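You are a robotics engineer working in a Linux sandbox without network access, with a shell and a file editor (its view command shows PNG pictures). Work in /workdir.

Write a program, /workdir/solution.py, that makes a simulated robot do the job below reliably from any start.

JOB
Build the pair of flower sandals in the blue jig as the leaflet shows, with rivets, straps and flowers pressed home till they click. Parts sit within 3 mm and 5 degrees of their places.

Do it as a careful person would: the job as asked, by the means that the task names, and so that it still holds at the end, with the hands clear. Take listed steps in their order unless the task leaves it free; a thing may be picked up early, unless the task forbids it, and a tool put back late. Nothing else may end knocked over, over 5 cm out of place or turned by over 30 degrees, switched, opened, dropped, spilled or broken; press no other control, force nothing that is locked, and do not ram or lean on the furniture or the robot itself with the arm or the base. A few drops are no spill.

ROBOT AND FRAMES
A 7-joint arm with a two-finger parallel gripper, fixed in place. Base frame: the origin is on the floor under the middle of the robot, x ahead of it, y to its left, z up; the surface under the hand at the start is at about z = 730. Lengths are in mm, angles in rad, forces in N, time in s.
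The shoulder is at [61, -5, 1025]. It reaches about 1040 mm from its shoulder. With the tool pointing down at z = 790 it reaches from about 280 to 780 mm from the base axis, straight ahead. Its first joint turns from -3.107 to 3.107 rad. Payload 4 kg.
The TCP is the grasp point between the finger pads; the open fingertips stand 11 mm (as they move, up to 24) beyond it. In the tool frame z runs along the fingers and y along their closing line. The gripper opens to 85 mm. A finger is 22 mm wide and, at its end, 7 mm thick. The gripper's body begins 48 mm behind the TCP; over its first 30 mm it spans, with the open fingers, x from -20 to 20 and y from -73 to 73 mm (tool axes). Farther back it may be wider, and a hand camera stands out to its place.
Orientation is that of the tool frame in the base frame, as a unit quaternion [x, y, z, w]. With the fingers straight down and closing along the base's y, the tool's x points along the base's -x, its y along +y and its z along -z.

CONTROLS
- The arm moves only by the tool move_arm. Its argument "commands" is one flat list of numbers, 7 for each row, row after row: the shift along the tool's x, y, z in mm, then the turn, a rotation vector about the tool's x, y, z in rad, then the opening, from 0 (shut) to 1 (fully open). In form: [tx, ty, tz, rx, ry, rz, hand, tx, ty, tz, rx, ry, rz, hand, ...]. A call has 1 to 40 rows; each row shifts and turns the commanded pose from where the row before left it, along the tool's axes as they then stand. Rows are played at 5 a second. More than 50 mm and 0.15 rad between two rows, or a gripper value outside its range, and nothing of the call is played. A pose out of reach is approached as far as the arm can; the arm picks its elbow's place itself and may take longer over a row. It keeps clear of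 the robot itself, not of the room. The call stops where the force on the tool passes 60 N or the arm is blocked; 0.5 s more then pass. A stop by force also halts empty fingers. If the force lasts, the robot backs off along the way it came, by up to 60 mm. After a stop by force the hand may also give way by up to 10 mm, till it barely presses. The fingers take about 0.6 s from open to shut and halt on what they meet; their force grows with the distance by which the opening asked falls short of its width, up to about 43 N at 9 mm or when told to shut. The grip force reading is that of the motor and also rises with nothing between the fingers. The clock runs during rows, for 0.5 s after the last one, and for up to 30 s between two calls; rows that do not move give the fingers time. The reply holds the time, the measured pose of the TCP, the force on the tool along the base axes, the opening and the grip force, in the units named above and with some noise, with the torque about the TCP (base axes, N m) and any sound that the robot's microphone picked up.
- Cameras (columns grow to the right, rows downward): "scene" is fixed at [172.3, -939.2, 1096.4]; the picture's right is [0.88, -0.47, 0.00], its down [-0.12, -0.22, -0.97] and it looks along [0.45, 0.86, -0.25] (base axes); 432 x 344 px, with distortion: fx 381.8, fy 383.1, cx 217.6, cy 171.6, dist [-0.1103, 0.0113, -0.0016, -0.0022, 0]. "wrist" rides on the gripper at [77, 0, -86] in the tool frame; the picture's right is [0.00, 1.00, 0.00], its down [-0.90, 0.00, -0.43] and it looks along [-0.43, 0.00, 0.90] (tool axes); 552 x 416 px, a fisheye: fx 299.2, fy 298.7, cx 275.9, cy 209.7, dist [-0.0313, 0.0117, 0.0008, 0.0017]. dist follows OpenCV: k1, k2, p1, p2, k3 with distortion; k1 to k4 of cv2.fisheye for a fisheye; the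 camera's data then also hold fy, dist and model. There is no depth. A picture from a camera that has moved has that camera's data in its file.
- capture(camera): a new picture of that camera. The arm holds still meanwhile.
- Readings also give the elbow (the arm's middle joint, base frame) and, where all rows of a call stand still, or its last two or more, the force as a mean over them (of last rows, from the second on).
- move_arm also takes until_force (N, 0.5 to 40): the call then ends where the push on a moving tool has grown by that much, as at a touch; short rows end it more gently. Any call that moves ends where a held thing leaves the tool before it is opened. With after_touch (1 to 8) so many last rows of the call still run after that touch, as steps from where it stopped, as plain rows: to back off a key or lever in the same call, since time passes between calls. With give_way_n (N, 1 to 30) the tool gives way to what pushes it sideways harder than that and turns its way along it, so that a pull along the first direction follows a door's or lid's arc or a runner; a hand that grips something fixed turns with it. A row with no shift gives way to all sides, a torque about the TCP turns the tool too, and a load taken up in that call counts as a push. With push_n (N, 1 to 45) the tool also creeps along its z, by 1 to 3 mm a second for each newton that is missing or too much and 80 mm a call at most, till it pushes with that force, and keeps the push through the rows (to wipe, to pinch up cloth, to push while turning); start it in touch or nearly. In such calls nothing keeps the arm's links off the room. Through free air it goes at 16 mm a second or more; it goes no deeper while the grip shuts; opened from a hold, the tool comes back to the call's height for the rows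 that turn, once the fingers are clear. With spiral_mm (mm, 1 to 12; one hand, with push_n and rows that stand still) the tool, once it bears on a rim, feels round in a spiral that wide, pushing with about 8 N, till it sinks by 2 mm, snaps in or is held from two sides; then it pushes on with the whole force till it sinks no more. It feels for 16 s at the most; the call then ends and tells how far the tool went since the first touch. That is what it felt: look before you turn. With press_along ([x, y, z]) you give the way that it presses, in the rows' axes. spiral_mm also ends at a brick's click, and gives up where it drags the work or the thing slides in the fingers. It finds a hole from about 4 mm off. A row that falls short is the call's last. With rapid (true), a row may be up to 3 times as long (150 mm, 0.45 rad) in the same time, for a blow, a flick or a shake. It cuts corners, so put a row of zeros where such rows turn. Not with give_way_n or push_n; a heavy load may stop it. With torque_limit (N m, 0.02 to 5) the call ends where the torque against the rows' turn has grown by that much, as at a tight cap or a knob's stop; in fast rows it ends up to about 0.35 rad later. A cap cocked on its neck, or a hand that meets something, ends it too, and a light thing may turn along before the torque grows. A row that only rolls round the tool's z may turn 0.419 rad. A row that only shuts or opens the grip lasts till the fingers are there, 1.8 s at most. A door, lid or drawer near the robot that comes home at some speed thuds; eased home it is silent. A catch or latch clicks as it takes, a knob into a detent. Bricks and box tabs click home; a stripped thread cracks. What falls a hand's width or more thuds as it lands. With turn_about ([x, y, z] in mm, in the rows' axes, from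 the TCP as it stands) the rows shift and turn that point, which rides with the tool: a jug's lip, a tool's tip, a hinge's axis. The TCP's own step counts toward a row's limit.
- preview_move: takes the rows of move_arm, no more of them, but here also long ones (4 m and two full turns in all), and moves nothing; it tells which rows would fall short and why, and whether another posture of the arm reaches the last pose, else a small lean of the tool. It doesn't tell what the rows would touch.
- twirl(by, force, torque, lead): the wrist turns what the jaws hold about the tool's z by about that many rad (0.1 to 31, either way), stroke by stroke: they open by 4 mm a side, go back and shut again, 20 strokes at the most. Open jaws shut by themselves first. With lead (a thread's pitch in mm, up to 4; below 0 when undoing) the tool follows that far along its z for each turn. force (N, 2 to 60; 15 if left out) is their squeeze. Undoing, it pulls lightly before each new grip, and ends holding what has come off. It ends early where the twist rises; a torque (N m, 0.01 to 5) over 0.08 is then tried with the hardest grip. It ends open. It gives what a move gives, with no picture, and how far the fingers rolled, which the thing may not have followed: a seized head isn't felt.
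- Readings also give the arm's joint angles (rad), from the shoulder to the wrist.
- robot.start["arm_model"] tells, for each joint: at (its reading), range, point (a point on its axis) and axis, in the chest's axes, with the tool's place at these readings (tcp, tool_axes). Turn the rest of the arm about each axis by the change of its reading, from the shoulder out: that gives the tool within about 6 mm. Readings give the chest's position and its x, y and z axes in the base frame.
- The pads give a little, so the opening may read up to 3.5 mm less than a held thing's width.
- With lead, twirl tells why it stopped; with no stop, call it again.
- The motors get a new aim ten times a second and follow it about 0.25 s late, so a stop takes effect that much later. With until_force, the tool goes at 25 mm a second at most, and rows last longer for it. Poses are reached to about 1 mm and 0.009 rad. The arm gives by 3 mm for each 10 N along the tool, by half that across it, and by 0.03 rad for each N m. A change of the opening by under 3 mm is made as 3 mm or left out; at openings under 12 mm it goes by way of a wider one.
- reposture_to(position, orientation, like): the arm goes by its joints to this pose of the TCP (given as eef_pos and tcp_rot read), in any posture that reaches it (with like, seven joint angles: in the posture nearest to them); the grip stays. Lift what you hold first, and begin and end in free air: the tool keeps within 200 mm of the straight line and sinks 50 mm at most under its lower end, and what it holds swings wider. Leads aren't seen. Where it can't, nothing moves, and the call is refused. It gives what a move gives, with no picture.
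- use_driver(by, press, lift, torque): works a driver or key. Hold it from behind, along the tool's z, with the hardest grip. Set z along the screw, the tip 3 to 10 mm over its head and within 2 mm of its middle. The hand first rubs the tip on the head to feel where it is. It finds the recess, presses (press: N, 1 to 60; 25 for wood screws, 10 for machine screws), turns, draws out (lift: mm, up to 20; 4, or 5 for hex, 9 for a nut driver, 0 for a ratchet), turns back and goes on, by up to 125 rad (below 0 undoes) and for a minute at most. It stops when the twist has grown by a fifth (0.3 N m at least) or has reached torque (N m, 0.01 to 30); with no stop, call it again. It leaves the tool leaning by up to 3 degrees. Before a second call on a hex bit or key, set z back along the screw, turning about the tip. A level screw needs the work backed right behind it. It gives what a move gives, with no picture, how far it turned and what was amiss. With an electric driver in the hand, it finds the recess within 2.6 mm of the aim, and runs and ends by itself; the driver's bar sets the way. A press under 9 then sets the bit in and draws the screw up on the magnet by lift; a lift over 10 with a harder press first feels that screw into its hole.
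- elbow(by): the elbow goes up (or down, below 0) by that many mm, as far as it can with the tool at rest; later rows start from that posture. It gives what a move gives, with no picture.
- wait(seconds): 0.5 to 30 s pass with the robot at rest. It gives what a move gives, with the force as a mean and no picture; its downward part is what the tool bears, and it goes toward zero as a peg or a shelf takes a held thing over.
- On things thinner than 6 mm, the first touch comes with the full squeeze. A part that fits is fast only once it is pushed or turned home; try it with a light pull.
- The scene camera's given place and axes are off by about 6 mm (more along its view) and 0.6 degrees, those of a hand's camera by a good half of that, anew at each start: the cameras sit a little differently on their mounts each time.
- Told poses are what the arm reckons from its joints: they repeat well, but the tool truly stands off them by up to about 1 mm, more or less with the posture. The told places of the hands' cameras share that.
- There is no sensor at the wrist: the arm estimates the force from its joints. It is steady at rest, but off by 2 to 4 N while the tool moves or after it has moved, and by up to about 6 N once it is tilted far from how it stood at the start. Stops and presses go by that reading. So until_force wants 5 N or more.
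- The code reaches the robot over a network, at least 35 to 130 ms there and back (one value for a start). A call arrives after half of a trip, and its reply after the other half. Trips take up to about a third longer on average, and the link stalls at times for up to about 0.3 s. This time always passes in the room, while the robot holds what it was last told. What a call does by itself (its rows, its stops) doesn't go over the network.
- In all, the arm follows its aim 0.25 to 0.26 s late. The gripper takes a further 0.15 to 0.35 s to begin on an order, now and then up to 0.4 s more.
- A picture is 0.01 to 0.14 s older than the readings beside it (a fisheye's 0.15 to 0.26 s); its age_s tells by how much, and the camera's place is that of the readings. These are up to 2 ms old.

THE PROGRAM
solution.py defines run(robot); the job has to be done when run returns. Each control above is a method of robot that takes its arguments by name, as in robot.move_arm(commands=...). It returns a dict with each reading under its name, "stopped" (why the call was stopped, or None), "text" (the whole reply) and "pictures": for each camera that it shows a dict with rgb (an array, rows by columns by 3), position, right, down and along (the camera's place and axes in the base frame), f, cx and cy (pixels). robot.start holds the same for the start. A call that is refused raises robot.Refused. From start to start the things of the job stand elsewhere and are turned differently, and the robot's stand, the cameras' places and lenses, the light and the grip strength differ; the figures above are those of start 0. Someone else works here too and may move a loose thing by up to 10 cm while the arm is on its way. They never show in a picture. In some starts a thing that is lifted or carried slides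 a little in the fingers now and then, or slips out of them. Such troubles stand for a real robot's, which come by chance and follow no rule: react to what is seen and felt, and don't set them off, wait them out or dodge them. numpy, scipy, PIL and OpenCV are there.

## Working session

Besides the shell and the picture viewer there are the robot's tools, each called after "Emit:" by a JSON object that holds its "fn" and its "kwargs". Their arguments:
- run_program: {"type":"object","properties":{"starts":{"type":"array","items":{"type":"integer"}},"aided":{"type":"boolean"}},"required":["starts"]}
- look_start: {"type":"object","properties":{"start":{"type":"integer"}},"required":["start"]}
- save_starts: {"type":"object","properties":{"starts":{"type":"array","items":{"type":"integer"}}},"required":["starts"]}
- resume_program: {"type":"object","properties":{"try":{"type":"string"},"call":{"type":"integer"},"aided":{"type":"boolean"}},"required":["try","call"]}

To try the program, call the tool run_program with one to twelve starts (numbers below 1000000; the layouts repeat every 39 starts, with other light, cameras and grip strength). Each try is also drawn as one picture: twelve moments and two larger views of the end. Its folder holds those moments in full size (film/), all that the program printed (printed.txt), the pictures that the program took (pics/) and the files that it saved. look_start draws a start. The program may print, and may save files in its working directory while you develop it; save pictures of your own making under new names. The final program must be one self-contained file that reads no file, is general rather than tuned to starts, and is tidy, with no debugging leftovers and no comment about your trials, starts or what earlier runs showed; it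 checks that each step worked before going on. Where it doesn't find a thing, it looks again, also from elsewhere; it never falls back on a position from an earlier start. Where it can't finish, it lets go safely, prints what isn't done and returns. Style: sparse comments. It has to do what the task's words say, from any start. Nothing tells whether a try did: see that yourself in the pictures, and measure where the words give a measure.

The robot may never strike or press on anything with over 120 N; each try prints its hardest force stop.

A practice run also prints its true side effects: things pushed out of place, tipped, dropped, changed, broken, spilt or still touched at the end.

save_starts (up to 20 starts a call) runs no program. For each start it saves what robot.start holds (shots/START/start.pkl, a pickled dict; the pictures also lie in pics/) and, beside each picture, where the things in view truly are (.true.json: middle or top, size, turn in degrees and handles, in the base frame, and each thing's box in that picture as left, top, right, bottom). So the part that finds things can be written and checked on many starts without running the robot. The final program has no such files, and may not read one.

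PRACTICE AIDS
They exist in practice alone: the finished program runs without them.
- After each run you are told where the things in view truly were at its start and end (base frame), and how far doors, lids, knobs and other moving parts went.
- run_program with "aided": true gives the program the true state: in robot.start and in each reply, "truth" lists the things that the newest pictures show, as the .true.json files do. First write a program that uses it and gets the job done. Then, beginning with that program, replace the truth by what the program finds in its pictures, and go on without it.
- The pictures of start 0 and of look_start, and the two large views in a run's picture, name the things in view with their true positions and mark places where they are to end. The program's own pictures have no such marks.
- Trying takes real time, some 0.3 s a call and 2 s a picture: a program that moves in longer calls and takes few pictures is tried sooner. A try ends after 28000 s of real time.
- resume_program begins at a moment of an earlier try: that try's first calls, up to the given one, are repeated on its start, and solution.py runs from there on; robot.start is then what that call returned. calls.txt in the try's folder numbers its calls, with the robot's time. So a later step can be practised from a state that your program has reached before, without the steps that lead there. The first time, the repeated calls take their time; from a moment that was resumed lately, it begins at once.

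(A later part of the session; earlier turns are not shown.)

```bash
cd /workdir && grep -E '^(17[1-6]|19[3-8]) ' runs/025_start1/moves.txt | cut -c1-230; echo; grep -h "left the tool" runs/01[5-9]*/log.txt runs/02*/log.txt | cut -c1-80 | sort | uniq | wc -l; grep "left the tool" runs/017*/log.txt runs/025*/log.txt | cut -c1-100; grep -B3 -A8 "PECK \[ 0.2 -0.2  4.1" runs/025_start12/log.txt | cut -c1-180; sed -n '/STEP left footbed/,/STEP right footbed/p' runs/025_start10/log.txt | cut -c1-180
```

```text
171 219.7 move_arm 1  [ 377.3 -334.3  797.3] yaw 80 pitch -0 F [-1.5 -1.4  0.6] w 64.5 0.0 q [-1.34  0.88 -0.87  1.77  0.84  0.91  1.49] 
172 221.9 move_arm 8 {'until_force': 6} [ 377.4 -334.2  761.8] yaw 80 pitch 0 F [ 0.8  0.7 -1. ] w 64.5 0.0 q [-1.31  0.94 -0.81  1.78  0.9   0.84  1.45] 
173 223.2 move_arm 1  [ 377.3 -334.2  761.9] yaw 80 pitch -0 F [ 0.9  0.6 -0.8] w 48.9 19.9 q [-1.31  0.94 -0.81  1.78  0.9   0.84  1.45] 
174 224.6 move_arm 2  [ 377.8 -334.5  776.5] yaw 80 pitch -0 F [-0.3  0.8 -0.6] w 42.9 0.0 q [-1.32  0.91 -0.83  1.78  0.88  0.86  1.47] stopped in row 2: the held thing left the tool; the commanded pose is now the measured one
175 225.9 move_arm 1  [ 377.7 -334.5  776.4] yaw 80 pitch -0 F [-0.3  0.8 -0.6] w 40.0 0.0 q [-1.32  0.91 -0.83  1.78  0.88  0.86  1.47] 
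176 226.9 move_arm 1  [ 377.7 -334.5  776.4] yaw 80 pitch -0 F [-0.3  0.8 -0.6] w 48.1 0.0 q [-1.32  0.91 -0.83  1.78  0.88  0.86  1.47] 
193 250.4 move_arm 1  [ 373.8 -350.7  789.9] yaw 82 pitch 0 F [0.9 0.1 0. ] w 64.8 0.1 q [-1.4   0.96 -0.97  1.73  0.94  0.99  1.49] 
194 252.2 move_arm 6 {'until_force': 6} [ 373.9 -350.6  760.1] yaw 82 pitch -0 F [-1.2 -0.9 -0.2] w 64.8 0.1 q [-1.38  1.01 -0.92  1.74  0.99  0.93  1.46] 
195 253.4 move_arm 1  [ 373.5 -351.3  760.7] yaw 82 pitch 0 F [-1.5 -0.2  1.5] w 48.3 20.3 q [-1.38  1.01 -0.92  1.75  0.99  0.93  1.46] 
196 254.7 move_arm 2  [ 373.3 -350.5  774. ] yaw 82 pitch -0 F [-1.   0.2 -0.7] w 43.2 0.1 q [-1.39  0.98 -0.94  1.74  0.97  0.95  1.47] stopped in row 2: the held thing left the tool; the commanded pose is now the measured one
197 256.0 move_arm 1  [ 373.3 -350.6  774. ] yaw 82 pitch -0 F [-1.   0.1 -0.7] w 40.0 0.1 q [-1.39  0.98 -0.94  1.74  0.97  0.95  1.47] 
198 257.2 move_arm 1  [ 373.3 -350.6  774. ] yaw 82 pitch -0 F [-1.   0.1 -0.7] w 48.1 0.0 q [-1.39  0.98 -0.94  1.74  0.97  0.95  1.47] 

17
runs/017_start0/log.txt: 590 c460       ! move_arm ['stopped in row 4: the held thing left the tool;
runs/017_start1/log.txt: 468 c386       ! move_arm ['stopped in row 4: the held thing left the tool;
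runs/017_start4/log.txt: 632 c518       ! move_arm ['stopped in row 4: the held thing left the tool;
runs/017_start4/log.txt: 845 c680       ! move_arm ['stopped in row 7: the held thing left the tool;
runs/017_start6/log.txt: 461 c390       ! move_arm ['stopped in row 2: the held thing left the tool;
runs/017_start7/log.txt: 571 c454       ! move_arm ['stopped in row 4: the held thing left the tool;
runs/017_start7/log.txt: 779 c613       ! move_arm ['stopped in row 6: the held thing left the tool;
runs/025_start1/log.txt: 223 c174       ! move_arm ['stopped in row 2: the held thing left the tool;
runs/025_start1/log.txt: 253 c196       ! move_arm ['stopped in row 2: the held thing left the tool;
runs/025_start1/log.txt: 497 c406       ! move_arm ['stopped in row 14: the held thing left the tool
runs/025_start1/log.txt: 905 c697       ! move_arm ['stopped in row 1: the held thing left the tool;
runs/025_start12/log.txt: 504 c441       ! move_arm ['stopped in row 17: the held thing left the too
runs/025_start12/log.txt: 925 c743       ! move_arm ['stopped in row 6: the held thing left the tool
runs/025_start3/log.txt: 160 c125       ! move_arm ['stopped in row 6: the held thing left the tool;
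runs/025_start9/log.txt: 110 c82       ! move_arm ['stopped in row 6: the held thing left the tool; 
 403 c344   lower f6 left 8.1 STOP F[-1.8  0.5  0.1] xy[ 0.2 -0.2] w16.0
 407 c348   held v63 True 0.74 [-0.1 -0.1 -0.1] [ 0.  -0.1  0.1] TRUE [1.3 0.8 1. ] yaw 0 tilt 3/0
 407 c348   work v63 0.64/0.51 [-0.1  0.1 -0.4] [-0.1 -0.  -0. ] 0.47/0.41 [ 0.2  0.1 -0.1] [0.  0.1 0.1]
 407 c348   PECK [ 0.2 -0.2  4.1] sunk 2.9 -> [-0.6  0.2]
 411 c353   settle [-0.4  0.2 -0.1] [ 0.  -0.1  0.2]
 412 c354   lower f6 left 7.9 STOP F[-3.2  0.8 -1. ] xy[-0.3  0. ] w16.0
 416 c358   held v64 True 0.73 [-0.4 -0.  -0.2] [ 0.  -0.5  0.1] TRUE [0.8 0.1 0.9] yaw 0 tilt 7/0
 416 c358   work v64 0.63/0.51 [ 0.1 -0.  -0.4] [-0.1 -0.  -0. ] 0.47/0.39 [ 0.1 -0.   0. ] [0.  0.1 0.1]
 416 c358   PECK [-0.9  0.2  3.9] sunk 2.9 -> [0.4 0.6]
 421 c365   settle [-0.1 -1.2 -0.3] [-0.2  0.   0. ]
 423 c366   lower f6 left 8.4 STOP F[-1.   0.4  1.1] xy[ 0.4 -0.6] w16.0
 426 c370   held v65 True 0.73 [-0.   0.  -0.1] [-0.  -0.5  0. ] TRUE [0.4 0.1 0.9] yaw 0 tilt 7/0
 191 c151 == STEP left footbed q [ 0.6  0.8  0.6  1.5 -0.6  0.9  0.2] wall 305
 204 c160 stock v32 ('footbed', 1) gone [] new [] missing []
 204 c160   refit v34 ('footbed', 1) 0.87 [444.5 614.2 736.3] y-13.1 t10.8 moved [-0.2  0.   1.2] [-0.9 -0.  -0.2] TRUE [-0.8  0.  -0.4] yaw -1 tilt 11/11
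 204 c160  DRAG ('footbed', 1) [442.  615.3 768. ] yaw 10 pitch 6 [-52. -30.   0.]
 212 c162   lower f7 left 9.2 STOP F[0.  0.6 0.6] xy[-0.2  0.6] w0.0
 225 c173 stock v35 ('footbed', 1) gone [] new ["('footbed', 1) [410. 598. 743.] t1 0.86"] missing []
 225 c173  pick ('footbed', 1) final [396.2 604.5 760.8] yaw -17 pitch 0 w49 g8 -> [606.5 202.3 790.3] yaw 1 pitch 0
 233 c179   refit v39 ('footbed', 1) 0.86 [407.1 599.3 739.2] y-17.6 t0.6 moved [-0.2 -0.2 -0.2] [-0.6 -0.2 -0.1] TRUE [-0.3 -0.  -0.2] yaw 1 tilt 0/1
 236 c181   lower f6 left -0.3  F[-1.3  0.  -0.1] xy[0.2 0.5] w65.1
 237 c182   grip 48.8 of 49.0 f19 off [-0.2  0.5  0.2] [ 0.4 -0.1  0.1]
 243 c186   held v40 True 0.70 0.70 0.70 0.70 0.70 0.70 0.70 0.70 0.70 0.70 0.70 [-0.  -0.5  0. ] [-0.3 -0.3  0.9] TRUE [ 0.1  0.5 -0.6] yaw 0 tilt 1/1
 243 c186   work v40 0.80/0.45 [-0.4  0.4  0.7] [ 0.2 -0.1  0. ] 0.00/0.00 [0. 0. 0.] [0. 0. 0.]
 245 c188   settle [0.2 0.3 0.4] [-0.1 -0.   0.4]
 247 c189   lower f6 left 0.5  F[-1.  -1.   1.1] xy[0.1 0.4] w48.8
 250 c193   work v41 0.75/0.55 [0.2 0.1 0.2] [ 0.1 -0.2  0. ] 0.00/0.00 [0. 0. 0.] [0. 0. 0.]
 250 c193   seated True 0.76/0.97 [0.5 0.1 0.3 0.1] TRUE [ 0.1  0.4 -0.3] yaw 0 tilt 0/0
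 250 c193 == STEP right footbed q [ 0.6  0.9  0.4  1.3 -0.3  1.  -0.1] wall 401
```

Emit:
{"fn": "run_program", "kwargs": {"starts": [15,16,17,18,19,45,53,41], "aided": true}}

```text
start 15: the program ran to its end; ended at 1043 s after 828 calls; force stops 0; side effects: none; picture: runs/026_start15/film.png
truly, at the start (base frame, mm): left outsole middle [585.0, 225.0, 755.0], turned -90.0 degrees; left midsole middle [585.0, 325.0, 743.0], turned -90.0 degrees; left footbed middle [630.0, 442.0, 743.0], turned -135.0 degrees; heel cushion middle [370.0, 110.0, 749.0], turned -90.0 degrees; right outsole middle [585.0, -115.0, 755.0], turned -90.0 degrees; right midsole middle [585.0, -215.0, 743.0], turned -90.0 degrees; right footbed middle [465.0, -406.0, 741.0], turned -161.0 degrees; heel cushion middle [370.0, 0.0, 749.0], turned -90.0 degrees; sole rivet middle [411.0, 177.0, 743.0], turned -115.0 degrees; sole rivet middle [411.0, -67.0, 743.0], turned -92.0 degrees; toe strap middle [474.0, 246.0, 748.0], turned -29.0 degrees; flower button middle [325.0, 60.0, 745.0], turned -67.0 degrees; instep strap middle [435.0, 331.0, 747.0], turned 148.0 degrees; heel strap middle [539.0, 487.0, 746.0], turned 58.0 degrees; sole rivet middle [463.0, 200.0, 743.0], turned 93.0 degrees; sole rivet middle [398.0, 63.0, 743.0], turned -165.0 degrees
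truly, at the end (base frame, mm): left outsole middle [572.0, 102.0, 769.0], turned -91.0 degrees; left midsole middle [572.0, 102.0, 765.0], turned -90.0 degrees; left footbed middle [572.0, 102.0, 773.0], turned -90.0 degrees; heel cushion middle [531.0, 103.0, 779.0], turned -157.0 degrees; right outsole middle [572.0, 8.0, 769.0], turned -89.0 degrees; right midsole middle [572.0, 8.0, 765.0], turned -89.0 degrees; right footbed middle [572.0, 8.0, 773.0], turned -90.0 degrees; heel cushion middle [532.0, 7.0, 779.0], turned -151.0 degrees; sole rivet middle [531.0, 7.0, 785.0], turned -118.0 degrees; toe strap middle [600.0, 101.0, 788.0], turned -90.0 degrees; flower button middle [600.0, 101.0, 809.0], turned -91.0 degrees; instep strap middle [566.0, 105.0, 792.0], turned 90.0 degrees; heel strap middle [525.0, 7.0, 789.0], turned -90.0 degrees; sole rivet middle [531.0, 103.0, 785.0], turned 60.0 degrees; toe strap middle [600.0, 9.0, 788.0], turned -90.0 degrees; flower button middle [600.0, 9.0, 809.0], turned 90.0 degrees
fitted 20 t 1043 wall 2116 ['part left fingers', 'part is not where it was']

start 16: the program ran to its end; ended at 934 s after 777 calls; force stops 0; side effects: none; picture: runs/026_start16/film.png
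truly, at the start (base frame, mm): left outsole middle [685.0, 175.0, 755.0], turned -90.0 degrees; left midsole middle [685.0, 275.0, 743.0], turned -90.0 degrees; left footbed middle [657.0, 399.0, 743.0], turned -167.0 degrees; heel cushion middle [470.0, 60.0, 749.0], turned -90.0 degrees; right outsole middle [685.0, -165.0, 755.0], turned -90.0 degrees; right midsole middle [685.0, -265.0, 743.0], turned -90.0 degrees; right footbed middle [629.0, -395.0, 743.0], turned 156.0 degrees; heel cushion middle [470.0, -50.0, 749.0], turned -90.0 degrees; sole rivet middle [590.0, -153.0, 743.0], turned 57.0 degrees; sole rivet middle [511.0, 184.0, 743.0], turned -119.0 degrees; toe strap middle [553.0, 187.0, 748.0], turned -53.0 degrees; flower button middle [419.0, -10.0, 745.0], turned -143.0 degrees; instep strap middle [413.0, 279.0, 746.0], turned -66.0 degrees; heel strap middle [550.0, 393.0, 747.0], turned 29.0 degrees; sole rivet middle [520.0, -51.0, 743.0], turned 138.0 degrees; sole rivet middle [532.0, 15.0, 743.0], turned -23.0 degrees
truly, at the end (base frame, mm): left outsole middle [671.0, 52.0, 769.0], turned -90.0 degrees; left midsole middle [671.0, 52.0, 765.0], turned -89.0 degrees; left footbed middle [671.0, 53.0, 773.0], turned -89.0 degrees; heel cushion middle [631.0, 52.0, 779.0], turned -114.0 degrees; right outsole middle [671.0, -41.0, 769.0], turned -90.0 degrees; right midsole middle [672.0, -42.0, 765.0], turned -90.0 degrees; right footbed middle [672.0, -41.0, 773.0], turned -90.0 degrees; heel cushion middle [631.0, -41.0, 779.0], turned -115.0 degrees; toe strap middle [699.0, 51.0, 788.0], turned -89.0 degrees; flower button middle [699.0, 51.0, 809.0], turned 152.0 degrees; instep strap middle [666.0, -43.0, 792.0], turned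 -90.0 degrees; heel strap middle [625.0, -41.0, 789.0], turned -90.0 degrees; sole rivet middle [631.0, -41.0, 785.0], turned 79.0 degrees; sole rivet middle [630.0, 52.0, 785.0], turned -112.0 degrees; toe strap middle [700.0, -40.0, 788.0], turned -90.0 degrees; flower button middle [700.0, -40.0, 809.0], turned -30.0 degrees
fitted 20 t 933 wall 1956 []

start 17: the program ran to its end; ended at 902 s after 735 calls; force stops 0; side effects: none; picture: runs/026_start17/film.png
truly, at the start (base frame, mm): left outsole middle [685.0, 325.0, 755.0], turned -90.0 degrees; left midsole middle [719.0, 418.0, 743.0], turned 96.0 degrees; left footbed middle [698.0, 542.0, 743.0], turned -6.0 degrees; heel cushion middle [470.0, 210.0, 749.0], turned -90.0 degrees; right outsole middle [661.0, -40.0, 755.0], turned -179.0 degrees; right midsole middle [483.0, -121.0, 743.0], turned -80.0 degrees; right footbed middle [718.0, -263.0, 743.0], turned 35.0 degrees; heel cushion middle [470.0, 100.0, 749.0], turned -90.0 degrees; sole rivet middle [565.0, 275.0, 743.0], turned -73.0 degrees; sole rivet middle [512.0, 270.0, 743.0], turned 59.0 degrees; toe strap middle [518.0, 358.0, 748.0], turned 93.0 degrees; flower button middle [444.0, 294.0, 745.0], turned -146.0 degrees; instep strap middle [459.0, 407.0, 747.0], turned -144.0 degrees; heel strap middle [500.0, 503.0, 747.0], turned -6.0 degrees; sole rivet middle [481.0, 149.0, 743.0], turned 70.0 degrees; sole rivet middle [751.0, -16.0, 743.0], turned -5.0 degrees
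truly, at the end (base frame, mm): left outsole middle [671.0, 202.0, 769.0], turned -90.0 degrees; left midsole middle [671.0, 202.0, 765.0], turned -90.0 degrees; left footbed middle [672.0, 202.0, 773.0], turned -90.0 degrees; heel cushion middle [631.0, 203.0, 779.0], turned -115.0 degrees; right outsole middle [672.0, 108.0, 769.0], turned -89.0 degrees; right midsole middle [672.0, 108.0, 765.0], turned -89.0 degrees; right footbed middle [672.0, 108.0, 773.0], turned -89.0 degrees; heel cushion middle [631.0, 107.0, 779.0], turned 180.0 degrees; sole rivet middle [631.0, 202.0, 785.0], turned -74.0 degrees; toe strap middle [699.0, 201.0, 788.0], turned -90.0 degrees; flower button middle [699.0, 201.0, 809.0], turned -151.0 degrees; instep strap middle [665.0, 205.0, 792.0], turned 90.0 degrees; heel strap middle [625.0, 203.0, 789.0], turned -90.0 degrees; sole rivet middle [631.0, 107.0, 785.0], turned -80.0 degrees; toe strap middle [700.0, 110.0, 788.0], turned -89.0 degrees; flower button middle [700.0, 110.0, 809.0], turned 31.0 degrees
fitted 20 t 902 wall 1972 ['part is not where it was']

start 18: the program ran to its end; ended at 541 s after 450 calls; force stops 0; side effects: none; picture: runs/026_start18/film.png
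truly, at the start (base frame, mm): left outsole middle [735.0, 225.0, 755.0], turned -90.0 degrees; left midsole middle [735.0, 325.0, 743.0], turned -90.0 degrees; left footbed middle [716.0, 442.0, 743.0], turned -33.0 degrees; heel cushion middle [520.0, 110.0, 749.0], turned -90.0 degrees; right outsole middle [735.0, -115.0, 755.0], turned -90.0 degrees; right midsole middle [735.0, -215.0, 743.0], turned -90.0 degrees; right footbed middle [570.0, -393.0, 742.0], turned 89.0 degrees; heel cushion middle [520.0, 0.0, 749.0], turned -90.0 degrees; sole rivet middle [557.0, 49.0, 743.0], turned -142.0 degrees; sole rivet middle [643.0, 253.0, 743.0], turned -153.0 degrees; toe strap middle [542.0, 179.0, 748.0], turned 5.0 degrees; flower button middle [537.0, 311.0, 745.0], turned -115.0 degrees; instep strap middle [605.0, 325.0, 762.0], turned -90.0 degrees; heel strap middle [538.0, 358.0, 747.0], turned -9.0 degrees; sole rivet middle [832.0, -97.0, 743.0], turned -16.0 degrees; sole rivet middle [599.0, 207.0, 743.0], turned 34.0 degrees
truly, at the end (base frame, mm): left outsole middle [722.0, 102.0, 769.0], turned -90.0 degrees; left midsole middle [721.0, 102.0, 765.0], turned -90.0 degrees; left footbed middle [721.0, 102.0, 773.0], turned -90.0 degrees; heel cushion middle [681.0, 103.0, 779.0], turned -91.0 degrees; right outsole middle [722.0, 8.0, 769.0], turned -90.0 degrees; right midsole middle [722.0, 8.0, 765.0], turned -90.0 degrees; right footbed middle [722.0, 9.0, 773.0], turned -90.0 degrees; heel cushion middle [681.0, 9.0, 779.0], turned -119.0 degrees; sole rivet middle [681.0, 8.0, 785.0], turned 157.0 degrees; sole rivet middle [755.0, 102.0, 781.0], turned -158.0 degrees; toe strap middle [543.0, 179.0, 748.0], turned 5.0 degrees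; flower button middle [537.0, 311.0, 745.0], turned -115.0 degrees; instep strap middle [605.0, 325.0, 762.0], turned -90.0 degrees; heel strap middle [538.0, 358.0, 747.0], turned -9.0 degrees; sole rivet middle [833.0, -98.0, 743.0], turned -7.0 degrees; sole rivet middle [681.0, 103.0, 785.0], turned 32.0 degrees
Stopped: dev limit. Not done: right rivet, left heel strap, right heel strap, left instep strap, right instep strap, left toe strap, right toe strap, left flower, right flower.
fitted 11 t 541 wall 1050 ['part left fingers', 'part left fingers', 'part left fingers']

start 19: the program ran to its end; ended at 922 s after 751 calls; force stops 0; side effects: none; picture: runs/026_start19/film.png
truly, at the start (base frame, mm): left outsole middle [685.0, 275.0, 755.0], turned -90.0 degrees; left midsole middle [654.0, 375.0, 743.0], turned -90.0 degrees; left footbed middle [492.0, 520.0, 743.0], turned 159.0 degrees; heel cushion middle [470.0, 160.0, 749.0], turned -90.0 degrees; right outsole middle [685.0, -65.0, 755.0], turned -90.0 degrees; right midsole middle [723.0, -162.0, 743.0], turned -91.0 degrees; right footbed middle [700.0, -312.0, 743.0], turned -2.0 degrees; heel cushion middle [470.0, 50.0, 749.0], turned -90.0 degrees; sole rivet middle [528.0, 190.0, 743.0], turned -164.0 degrees; sole rivet middle [520.0, 27.0, 743.0], turned -164.0 degrees; toe strap middle [497.0, 302.0, 748.0], turned -121.0 degrees; flower button middle [487.0, 367.0, 745.0], turned 101.0 degrees; instep strap middle [549.0, 329.0, 747.0], turned -92.0 degrees; heel strap middle [658.0, 565.0, 743.0], turned 5.0 degrees; sole rivet middle [517.0, 104.0, 743.0], turned 108.0 degrees; sole rivet middle [536.0, -8.0, 743.0], turned -153.0 degrees
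truly, at the end (base frame, mm): left outsole middle [672.0, 151.0, 769.0], turned -90.0 degrees; left midsole middle [672.0, 151.0, 765.0], turned -89.0 degrees; left footbed middle [672.0, 151.0, 773.0], turned -89.0 degrees; heel cushion middle [631.0, 151.0, 779.0], turned -1.0 degrees; right outsole middle [672.0, 58.0, 769.0], turned -90.0 degrees; right midsole middle [672.0, 59.0, 765.0], turned -90.0 degrees; right footbed middle [672.0, 58.0, 773.0], turned -90.0 degrees; heel cushion middle [631.0, 58.0, 779.0], turned 31.0 degrees; sole rivet middle [631.0, 151.0, 785.0], turned -162.0 degrees; sole rivet middle [631.0, 58.0, 785.0], turned 107.0 degrees; toe strap middle [700.0, 150.0, 788.0], turned -90.0 degrees; flower button middle [700.0, 150.0, 809.0], turned 90.0 degrees; instep strap middle [666.0, 154.0, 792.0], turned -89.0 degrees; heel strap middle [625.0, 58.0, 789.0], turned -90.0 degrees; toe strap middle [699.0, 60.0, 788.0], turned -90.0 degrees; flower button middle [699.0, 60.0, 809.0], turned -151.0 degrees
fitted 20 t 922 wall 2049 ['part is not where it was']

start 45: the program ran to its end; ended at 908 s after 773 calls; force stops 0; side effects: none; picture: runs/026_start45/film.png
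truly, at the start (base frame, mm): left outsole middle [635.0, 225.0, 755.0], turned -90.0 degrees; left midsole middle [635.0, 325.0, 743.0], turned -90.0 degrees; left footbed middle [597.0, 490.0, 743.0], turned -14.0 degrees; heel cushion middle [420.0, 110.0, 749.0], turned -90.0 degrees; right outsole middle [635.0, -115.0, 755.0], turned -90.0 degrees; right midsole middle [635.0, -215.0, 743.0], turned -90.0 degrees; right footbed middle [623.0, -387.0, 743.0], turned 60.0 degrees; heel cushion middle [420.0, 0.0, 749.0], turned -90.0 degrees; sole rivet middle [471.0, -10.0, 743.0], turned -120.0 degrees; sole rivet middle [427.0, 70.0, 743.0], turned -115.0 degrees; toe strap middle [505.0, 225.0, 758.0], turned -90.0 degrees; flower button middle [466.0, 283.0, 745.0], turned 155.0 degrees; instep strap middle [408.0, 316.0, 747.0], turned 68.0 degrees; heel strap middle [489.0, 409.0, 759.0], turned 158.0 degrees; sole rivet middle [489.0, 149.0, 743.0], turned -69.0 degrees; sole rivet middle [473.0, -152.0, 743.0], turned 3.0 degrees
truly, at the end (base frame, mm): left outsole middle [621.0, 103.0, 769.0], turned -90.0 degrees; left midsole middle [621.0, 103.0, 765.0], turned -90.0 degrees; left footbed middle [620.0, 103.0, 773.0], turned -90.0 degrees; heel cushion middle [580.0, 103.0, 779.0], turned -92.0 degrees; right outsole middle [621.0, 9.0, 769.0], turned -90.0 degrees; right midsole middle [622.0, 9.0, 765.0], turned -90.0 degrees; right footbed middle [622.0, 9.0, 773.0], turned -90.0 degrees; heel cushion middle [581.0, 9.0, 779.0], turned 150.0 degrees; sole rivet middle [581.0, 9.0, 785.0], turned -151.0 degrees; toe strap middle [648.0, 102.0, 788.0], turned -90.0 degrees; flower button middle [648.0, 102.0, 809.0], turned 90.0 degrees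; instep strap middle [614.0, 105.0, 792.0], turned 91.0 degrees; heel strap middle [573.0, 103.0, 789.0], turned -90.0 degrees; sole rivet middle [580.0, 103.0, 785.0], turned -67.0 degrees; toe strap middle [650.0, 10.0, 788.0], turned -90.0 degrees; flower button middle [650.0, 10.0, 809.0], turned 31.0 degrees
fitted 20 t 908 wall 1982 ['part is not where it was', 'part is not where it was', 'part did not go home']

start 53: the program ran to its end; ended at 1125 s after 890 calls; force stops 0; side effects: none; picture: runs/026_start53/film.png
truly, at the start (base frame, mm): left outsole middle [685.0, 175.0, 755.0], turned -90.0 degrees; left midsole middle [567.0, 241.0, 743.0], turned -3.0 degrees; left footbed middle [623.0, 473.0, 739.0], turned -101.0 degrees; heel cushion middle [470.0, 60.0, 749.0], turned -90.0 degrees; right outsole middle [685.0, -165.0, 755.0], turned -90.0 degrees; right midsole middle [685.0, -265.0, 743.0], turned -90.0 degrees; right footbed middle [675.0, -449.0, 741.0], turned 105.0 degrees; heel cushion middle [470.0, -50.0, 749.0], turned -90.0 degrees; toe strap middle [504.0, 102.0, 748.0], turned -173.0 degrees; flower button middle [493.0, 261.0, 745.0], turned 81.0 degrees; instep strap middle [423.0, 237.0, 747.0], turned -80.0 degrees; heel strap middle [663.0, 379.0, 747.0], turned 161.0 degrees; sole rivet middle [592.0, -144.0, 743.0], turned -102.0 degrees; sole rivet middle [504.0, -10.0, 743.0], turned 51.0 degrees; toe strap middle [534.0, -162.0, 748.0], turned 82.0 degrees; flower button middle [445.0, 0.0, 745.0], turned 30.0 degrees
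truly, at the end (base frame, mm): left outsole middle [672.0, 52.0, 769.0], turned -91.0 degrees; left midsole middle [672.0, 53.0, 765.0], turned -91.0 degrees; left footbed middle [672.0, 52.0, 773.0], turned -91.0 degrees; heel cushion middle [632.0, 53.0, 779.0], turned -124.0 degrees; right outsole middle [672.0, -42.0, 769.0], turned -89.0 degrees; right midsole middle [672.0, -42.0, 765.0], turned -90.0 degrees; right footbed middle [672.0, -42.0, 773.0], turned -90.0 degrees; heel cushion middle [632.0, -42.0, 779.0], turned 3.0 degrees; sole rivet middle [631.0, -43.0, 785.0], turned 11.0 degrees; toe strap middle [700.0, 51.0, 788.0], turned -91.0 degrees; flower button middle [700.0, -41.0, 809.0], turned 91.0 degrees; instep strap middle [666.0, 55.0, 792.0], turned 89.0 degrees; heel strap middle [625.0, 54.0, 789.0], turned -91.0 degrees; sole rivet middle [631.0, 53.0, 785.0], turned 49.0 degrees; toe strap middle [700.0, -41.0, 788.0], turned -90.0 degrees; flower button middle [700.0, 51.0, 809.0], turned -91.0 degrees
fitted 20 t 1125 wall 2269 ['part is not where it was', 'part left fingers']

start 41: the program ran to its end; ended at 915 s after 702 calls; force stops 0; side effects: none; picture: runs/026_start41/film.png
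truly, at the start (base frame, mm): left outsole middle [585.0, 175.0, 755.0], turned -90.0 degrees; left midsole middle [585.0, 275.0, 743.0], turned -90.0 degrees; left footbed middle [609.0, 390.0, 743.0], turned 4.0 degrees; heel cushion middle [370.0, 60.0, 749.0], turned -90.0 degrees; right outsole middle [585.0, -165.0, 755.0], turned -90.0 degrees; right midsole middle [538.0, -266.0, 743.0], turned 113.0 degrees; right footbed middle [535.0, -454.0, 741.0], turned -31.0 degrees; heel cushion middle [370.0, -50.0, 749.0], turned -90.0 degrees; sole rivet middle [471.0, 137.0, 743.0], turned 53.0 degrees; sole rivet middle [469.0, -186.0, 743.0], turned 99.0 degrees; toe strap middle [401.0, 127.0, 748.0], turned -5.0 degrees; flower button middle [309.0, -104.0, 741.0], turned -153.0 degrees; instep strap middle [386.0, 272.0, 747.0], turned 20.0 degrees; heel strap middle [412.0, 416.0, 747.0], turned -123.0 degrees; sole rivet middle [443.0, 69.0, 743.0], turned -16.0 degrees; sole rivet middle [430.0, -75.0, 743.0], turned -90.0 degrees
truly, at the end (base frame, mm): left outsole middle [571.0, 51.0, 769.0], turned -90.0 degrees; left midsole middle [572.0, 51.0, 765.0], turned -89.0 degrees; left footbed middle [572.0, 51.0, 773.0], turned -89.0 degrees; heel cushion middle [531.0, 51.0, 779.0], turned -151.0 degrees; right outsole middle [571.0, -41.0, 769.0], turned -90.0 degrees; right midsole middle [571.0, -41.0, 765.0], turned -90.0 degrees; right footbed middle [570.0, -41.0, 773.0], turned -90.0 degrees; heel cushion middle [530.0, -41.0, 779.0], turned -92.0 degrees; toe strap middle [599.0, 50.0, 788.0], turned -89.0 degrees; flower button middle [599.0, 50.0, 809.0], turned -29.0 degrees; instep strap middle [564.0, -43.0, 792.0], turned -91.0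 degrees; heel strap middle [525.0, 51.0, 789.0], turned -90.0 degrees; sole rivet middle [531.0, 51.0, 785.0], turned -76.0 degrees; sole rivet middle [531.0, -41.0, 785.0], turned 60.0 degrees; toe strap middle [598.0, -40.0, 788.0], turned -90.0 degrees; flower button middle [598.0, -40.0, 809.0], turned -150.0 degrees
fitted 20 t 915 wall 1819 []
```

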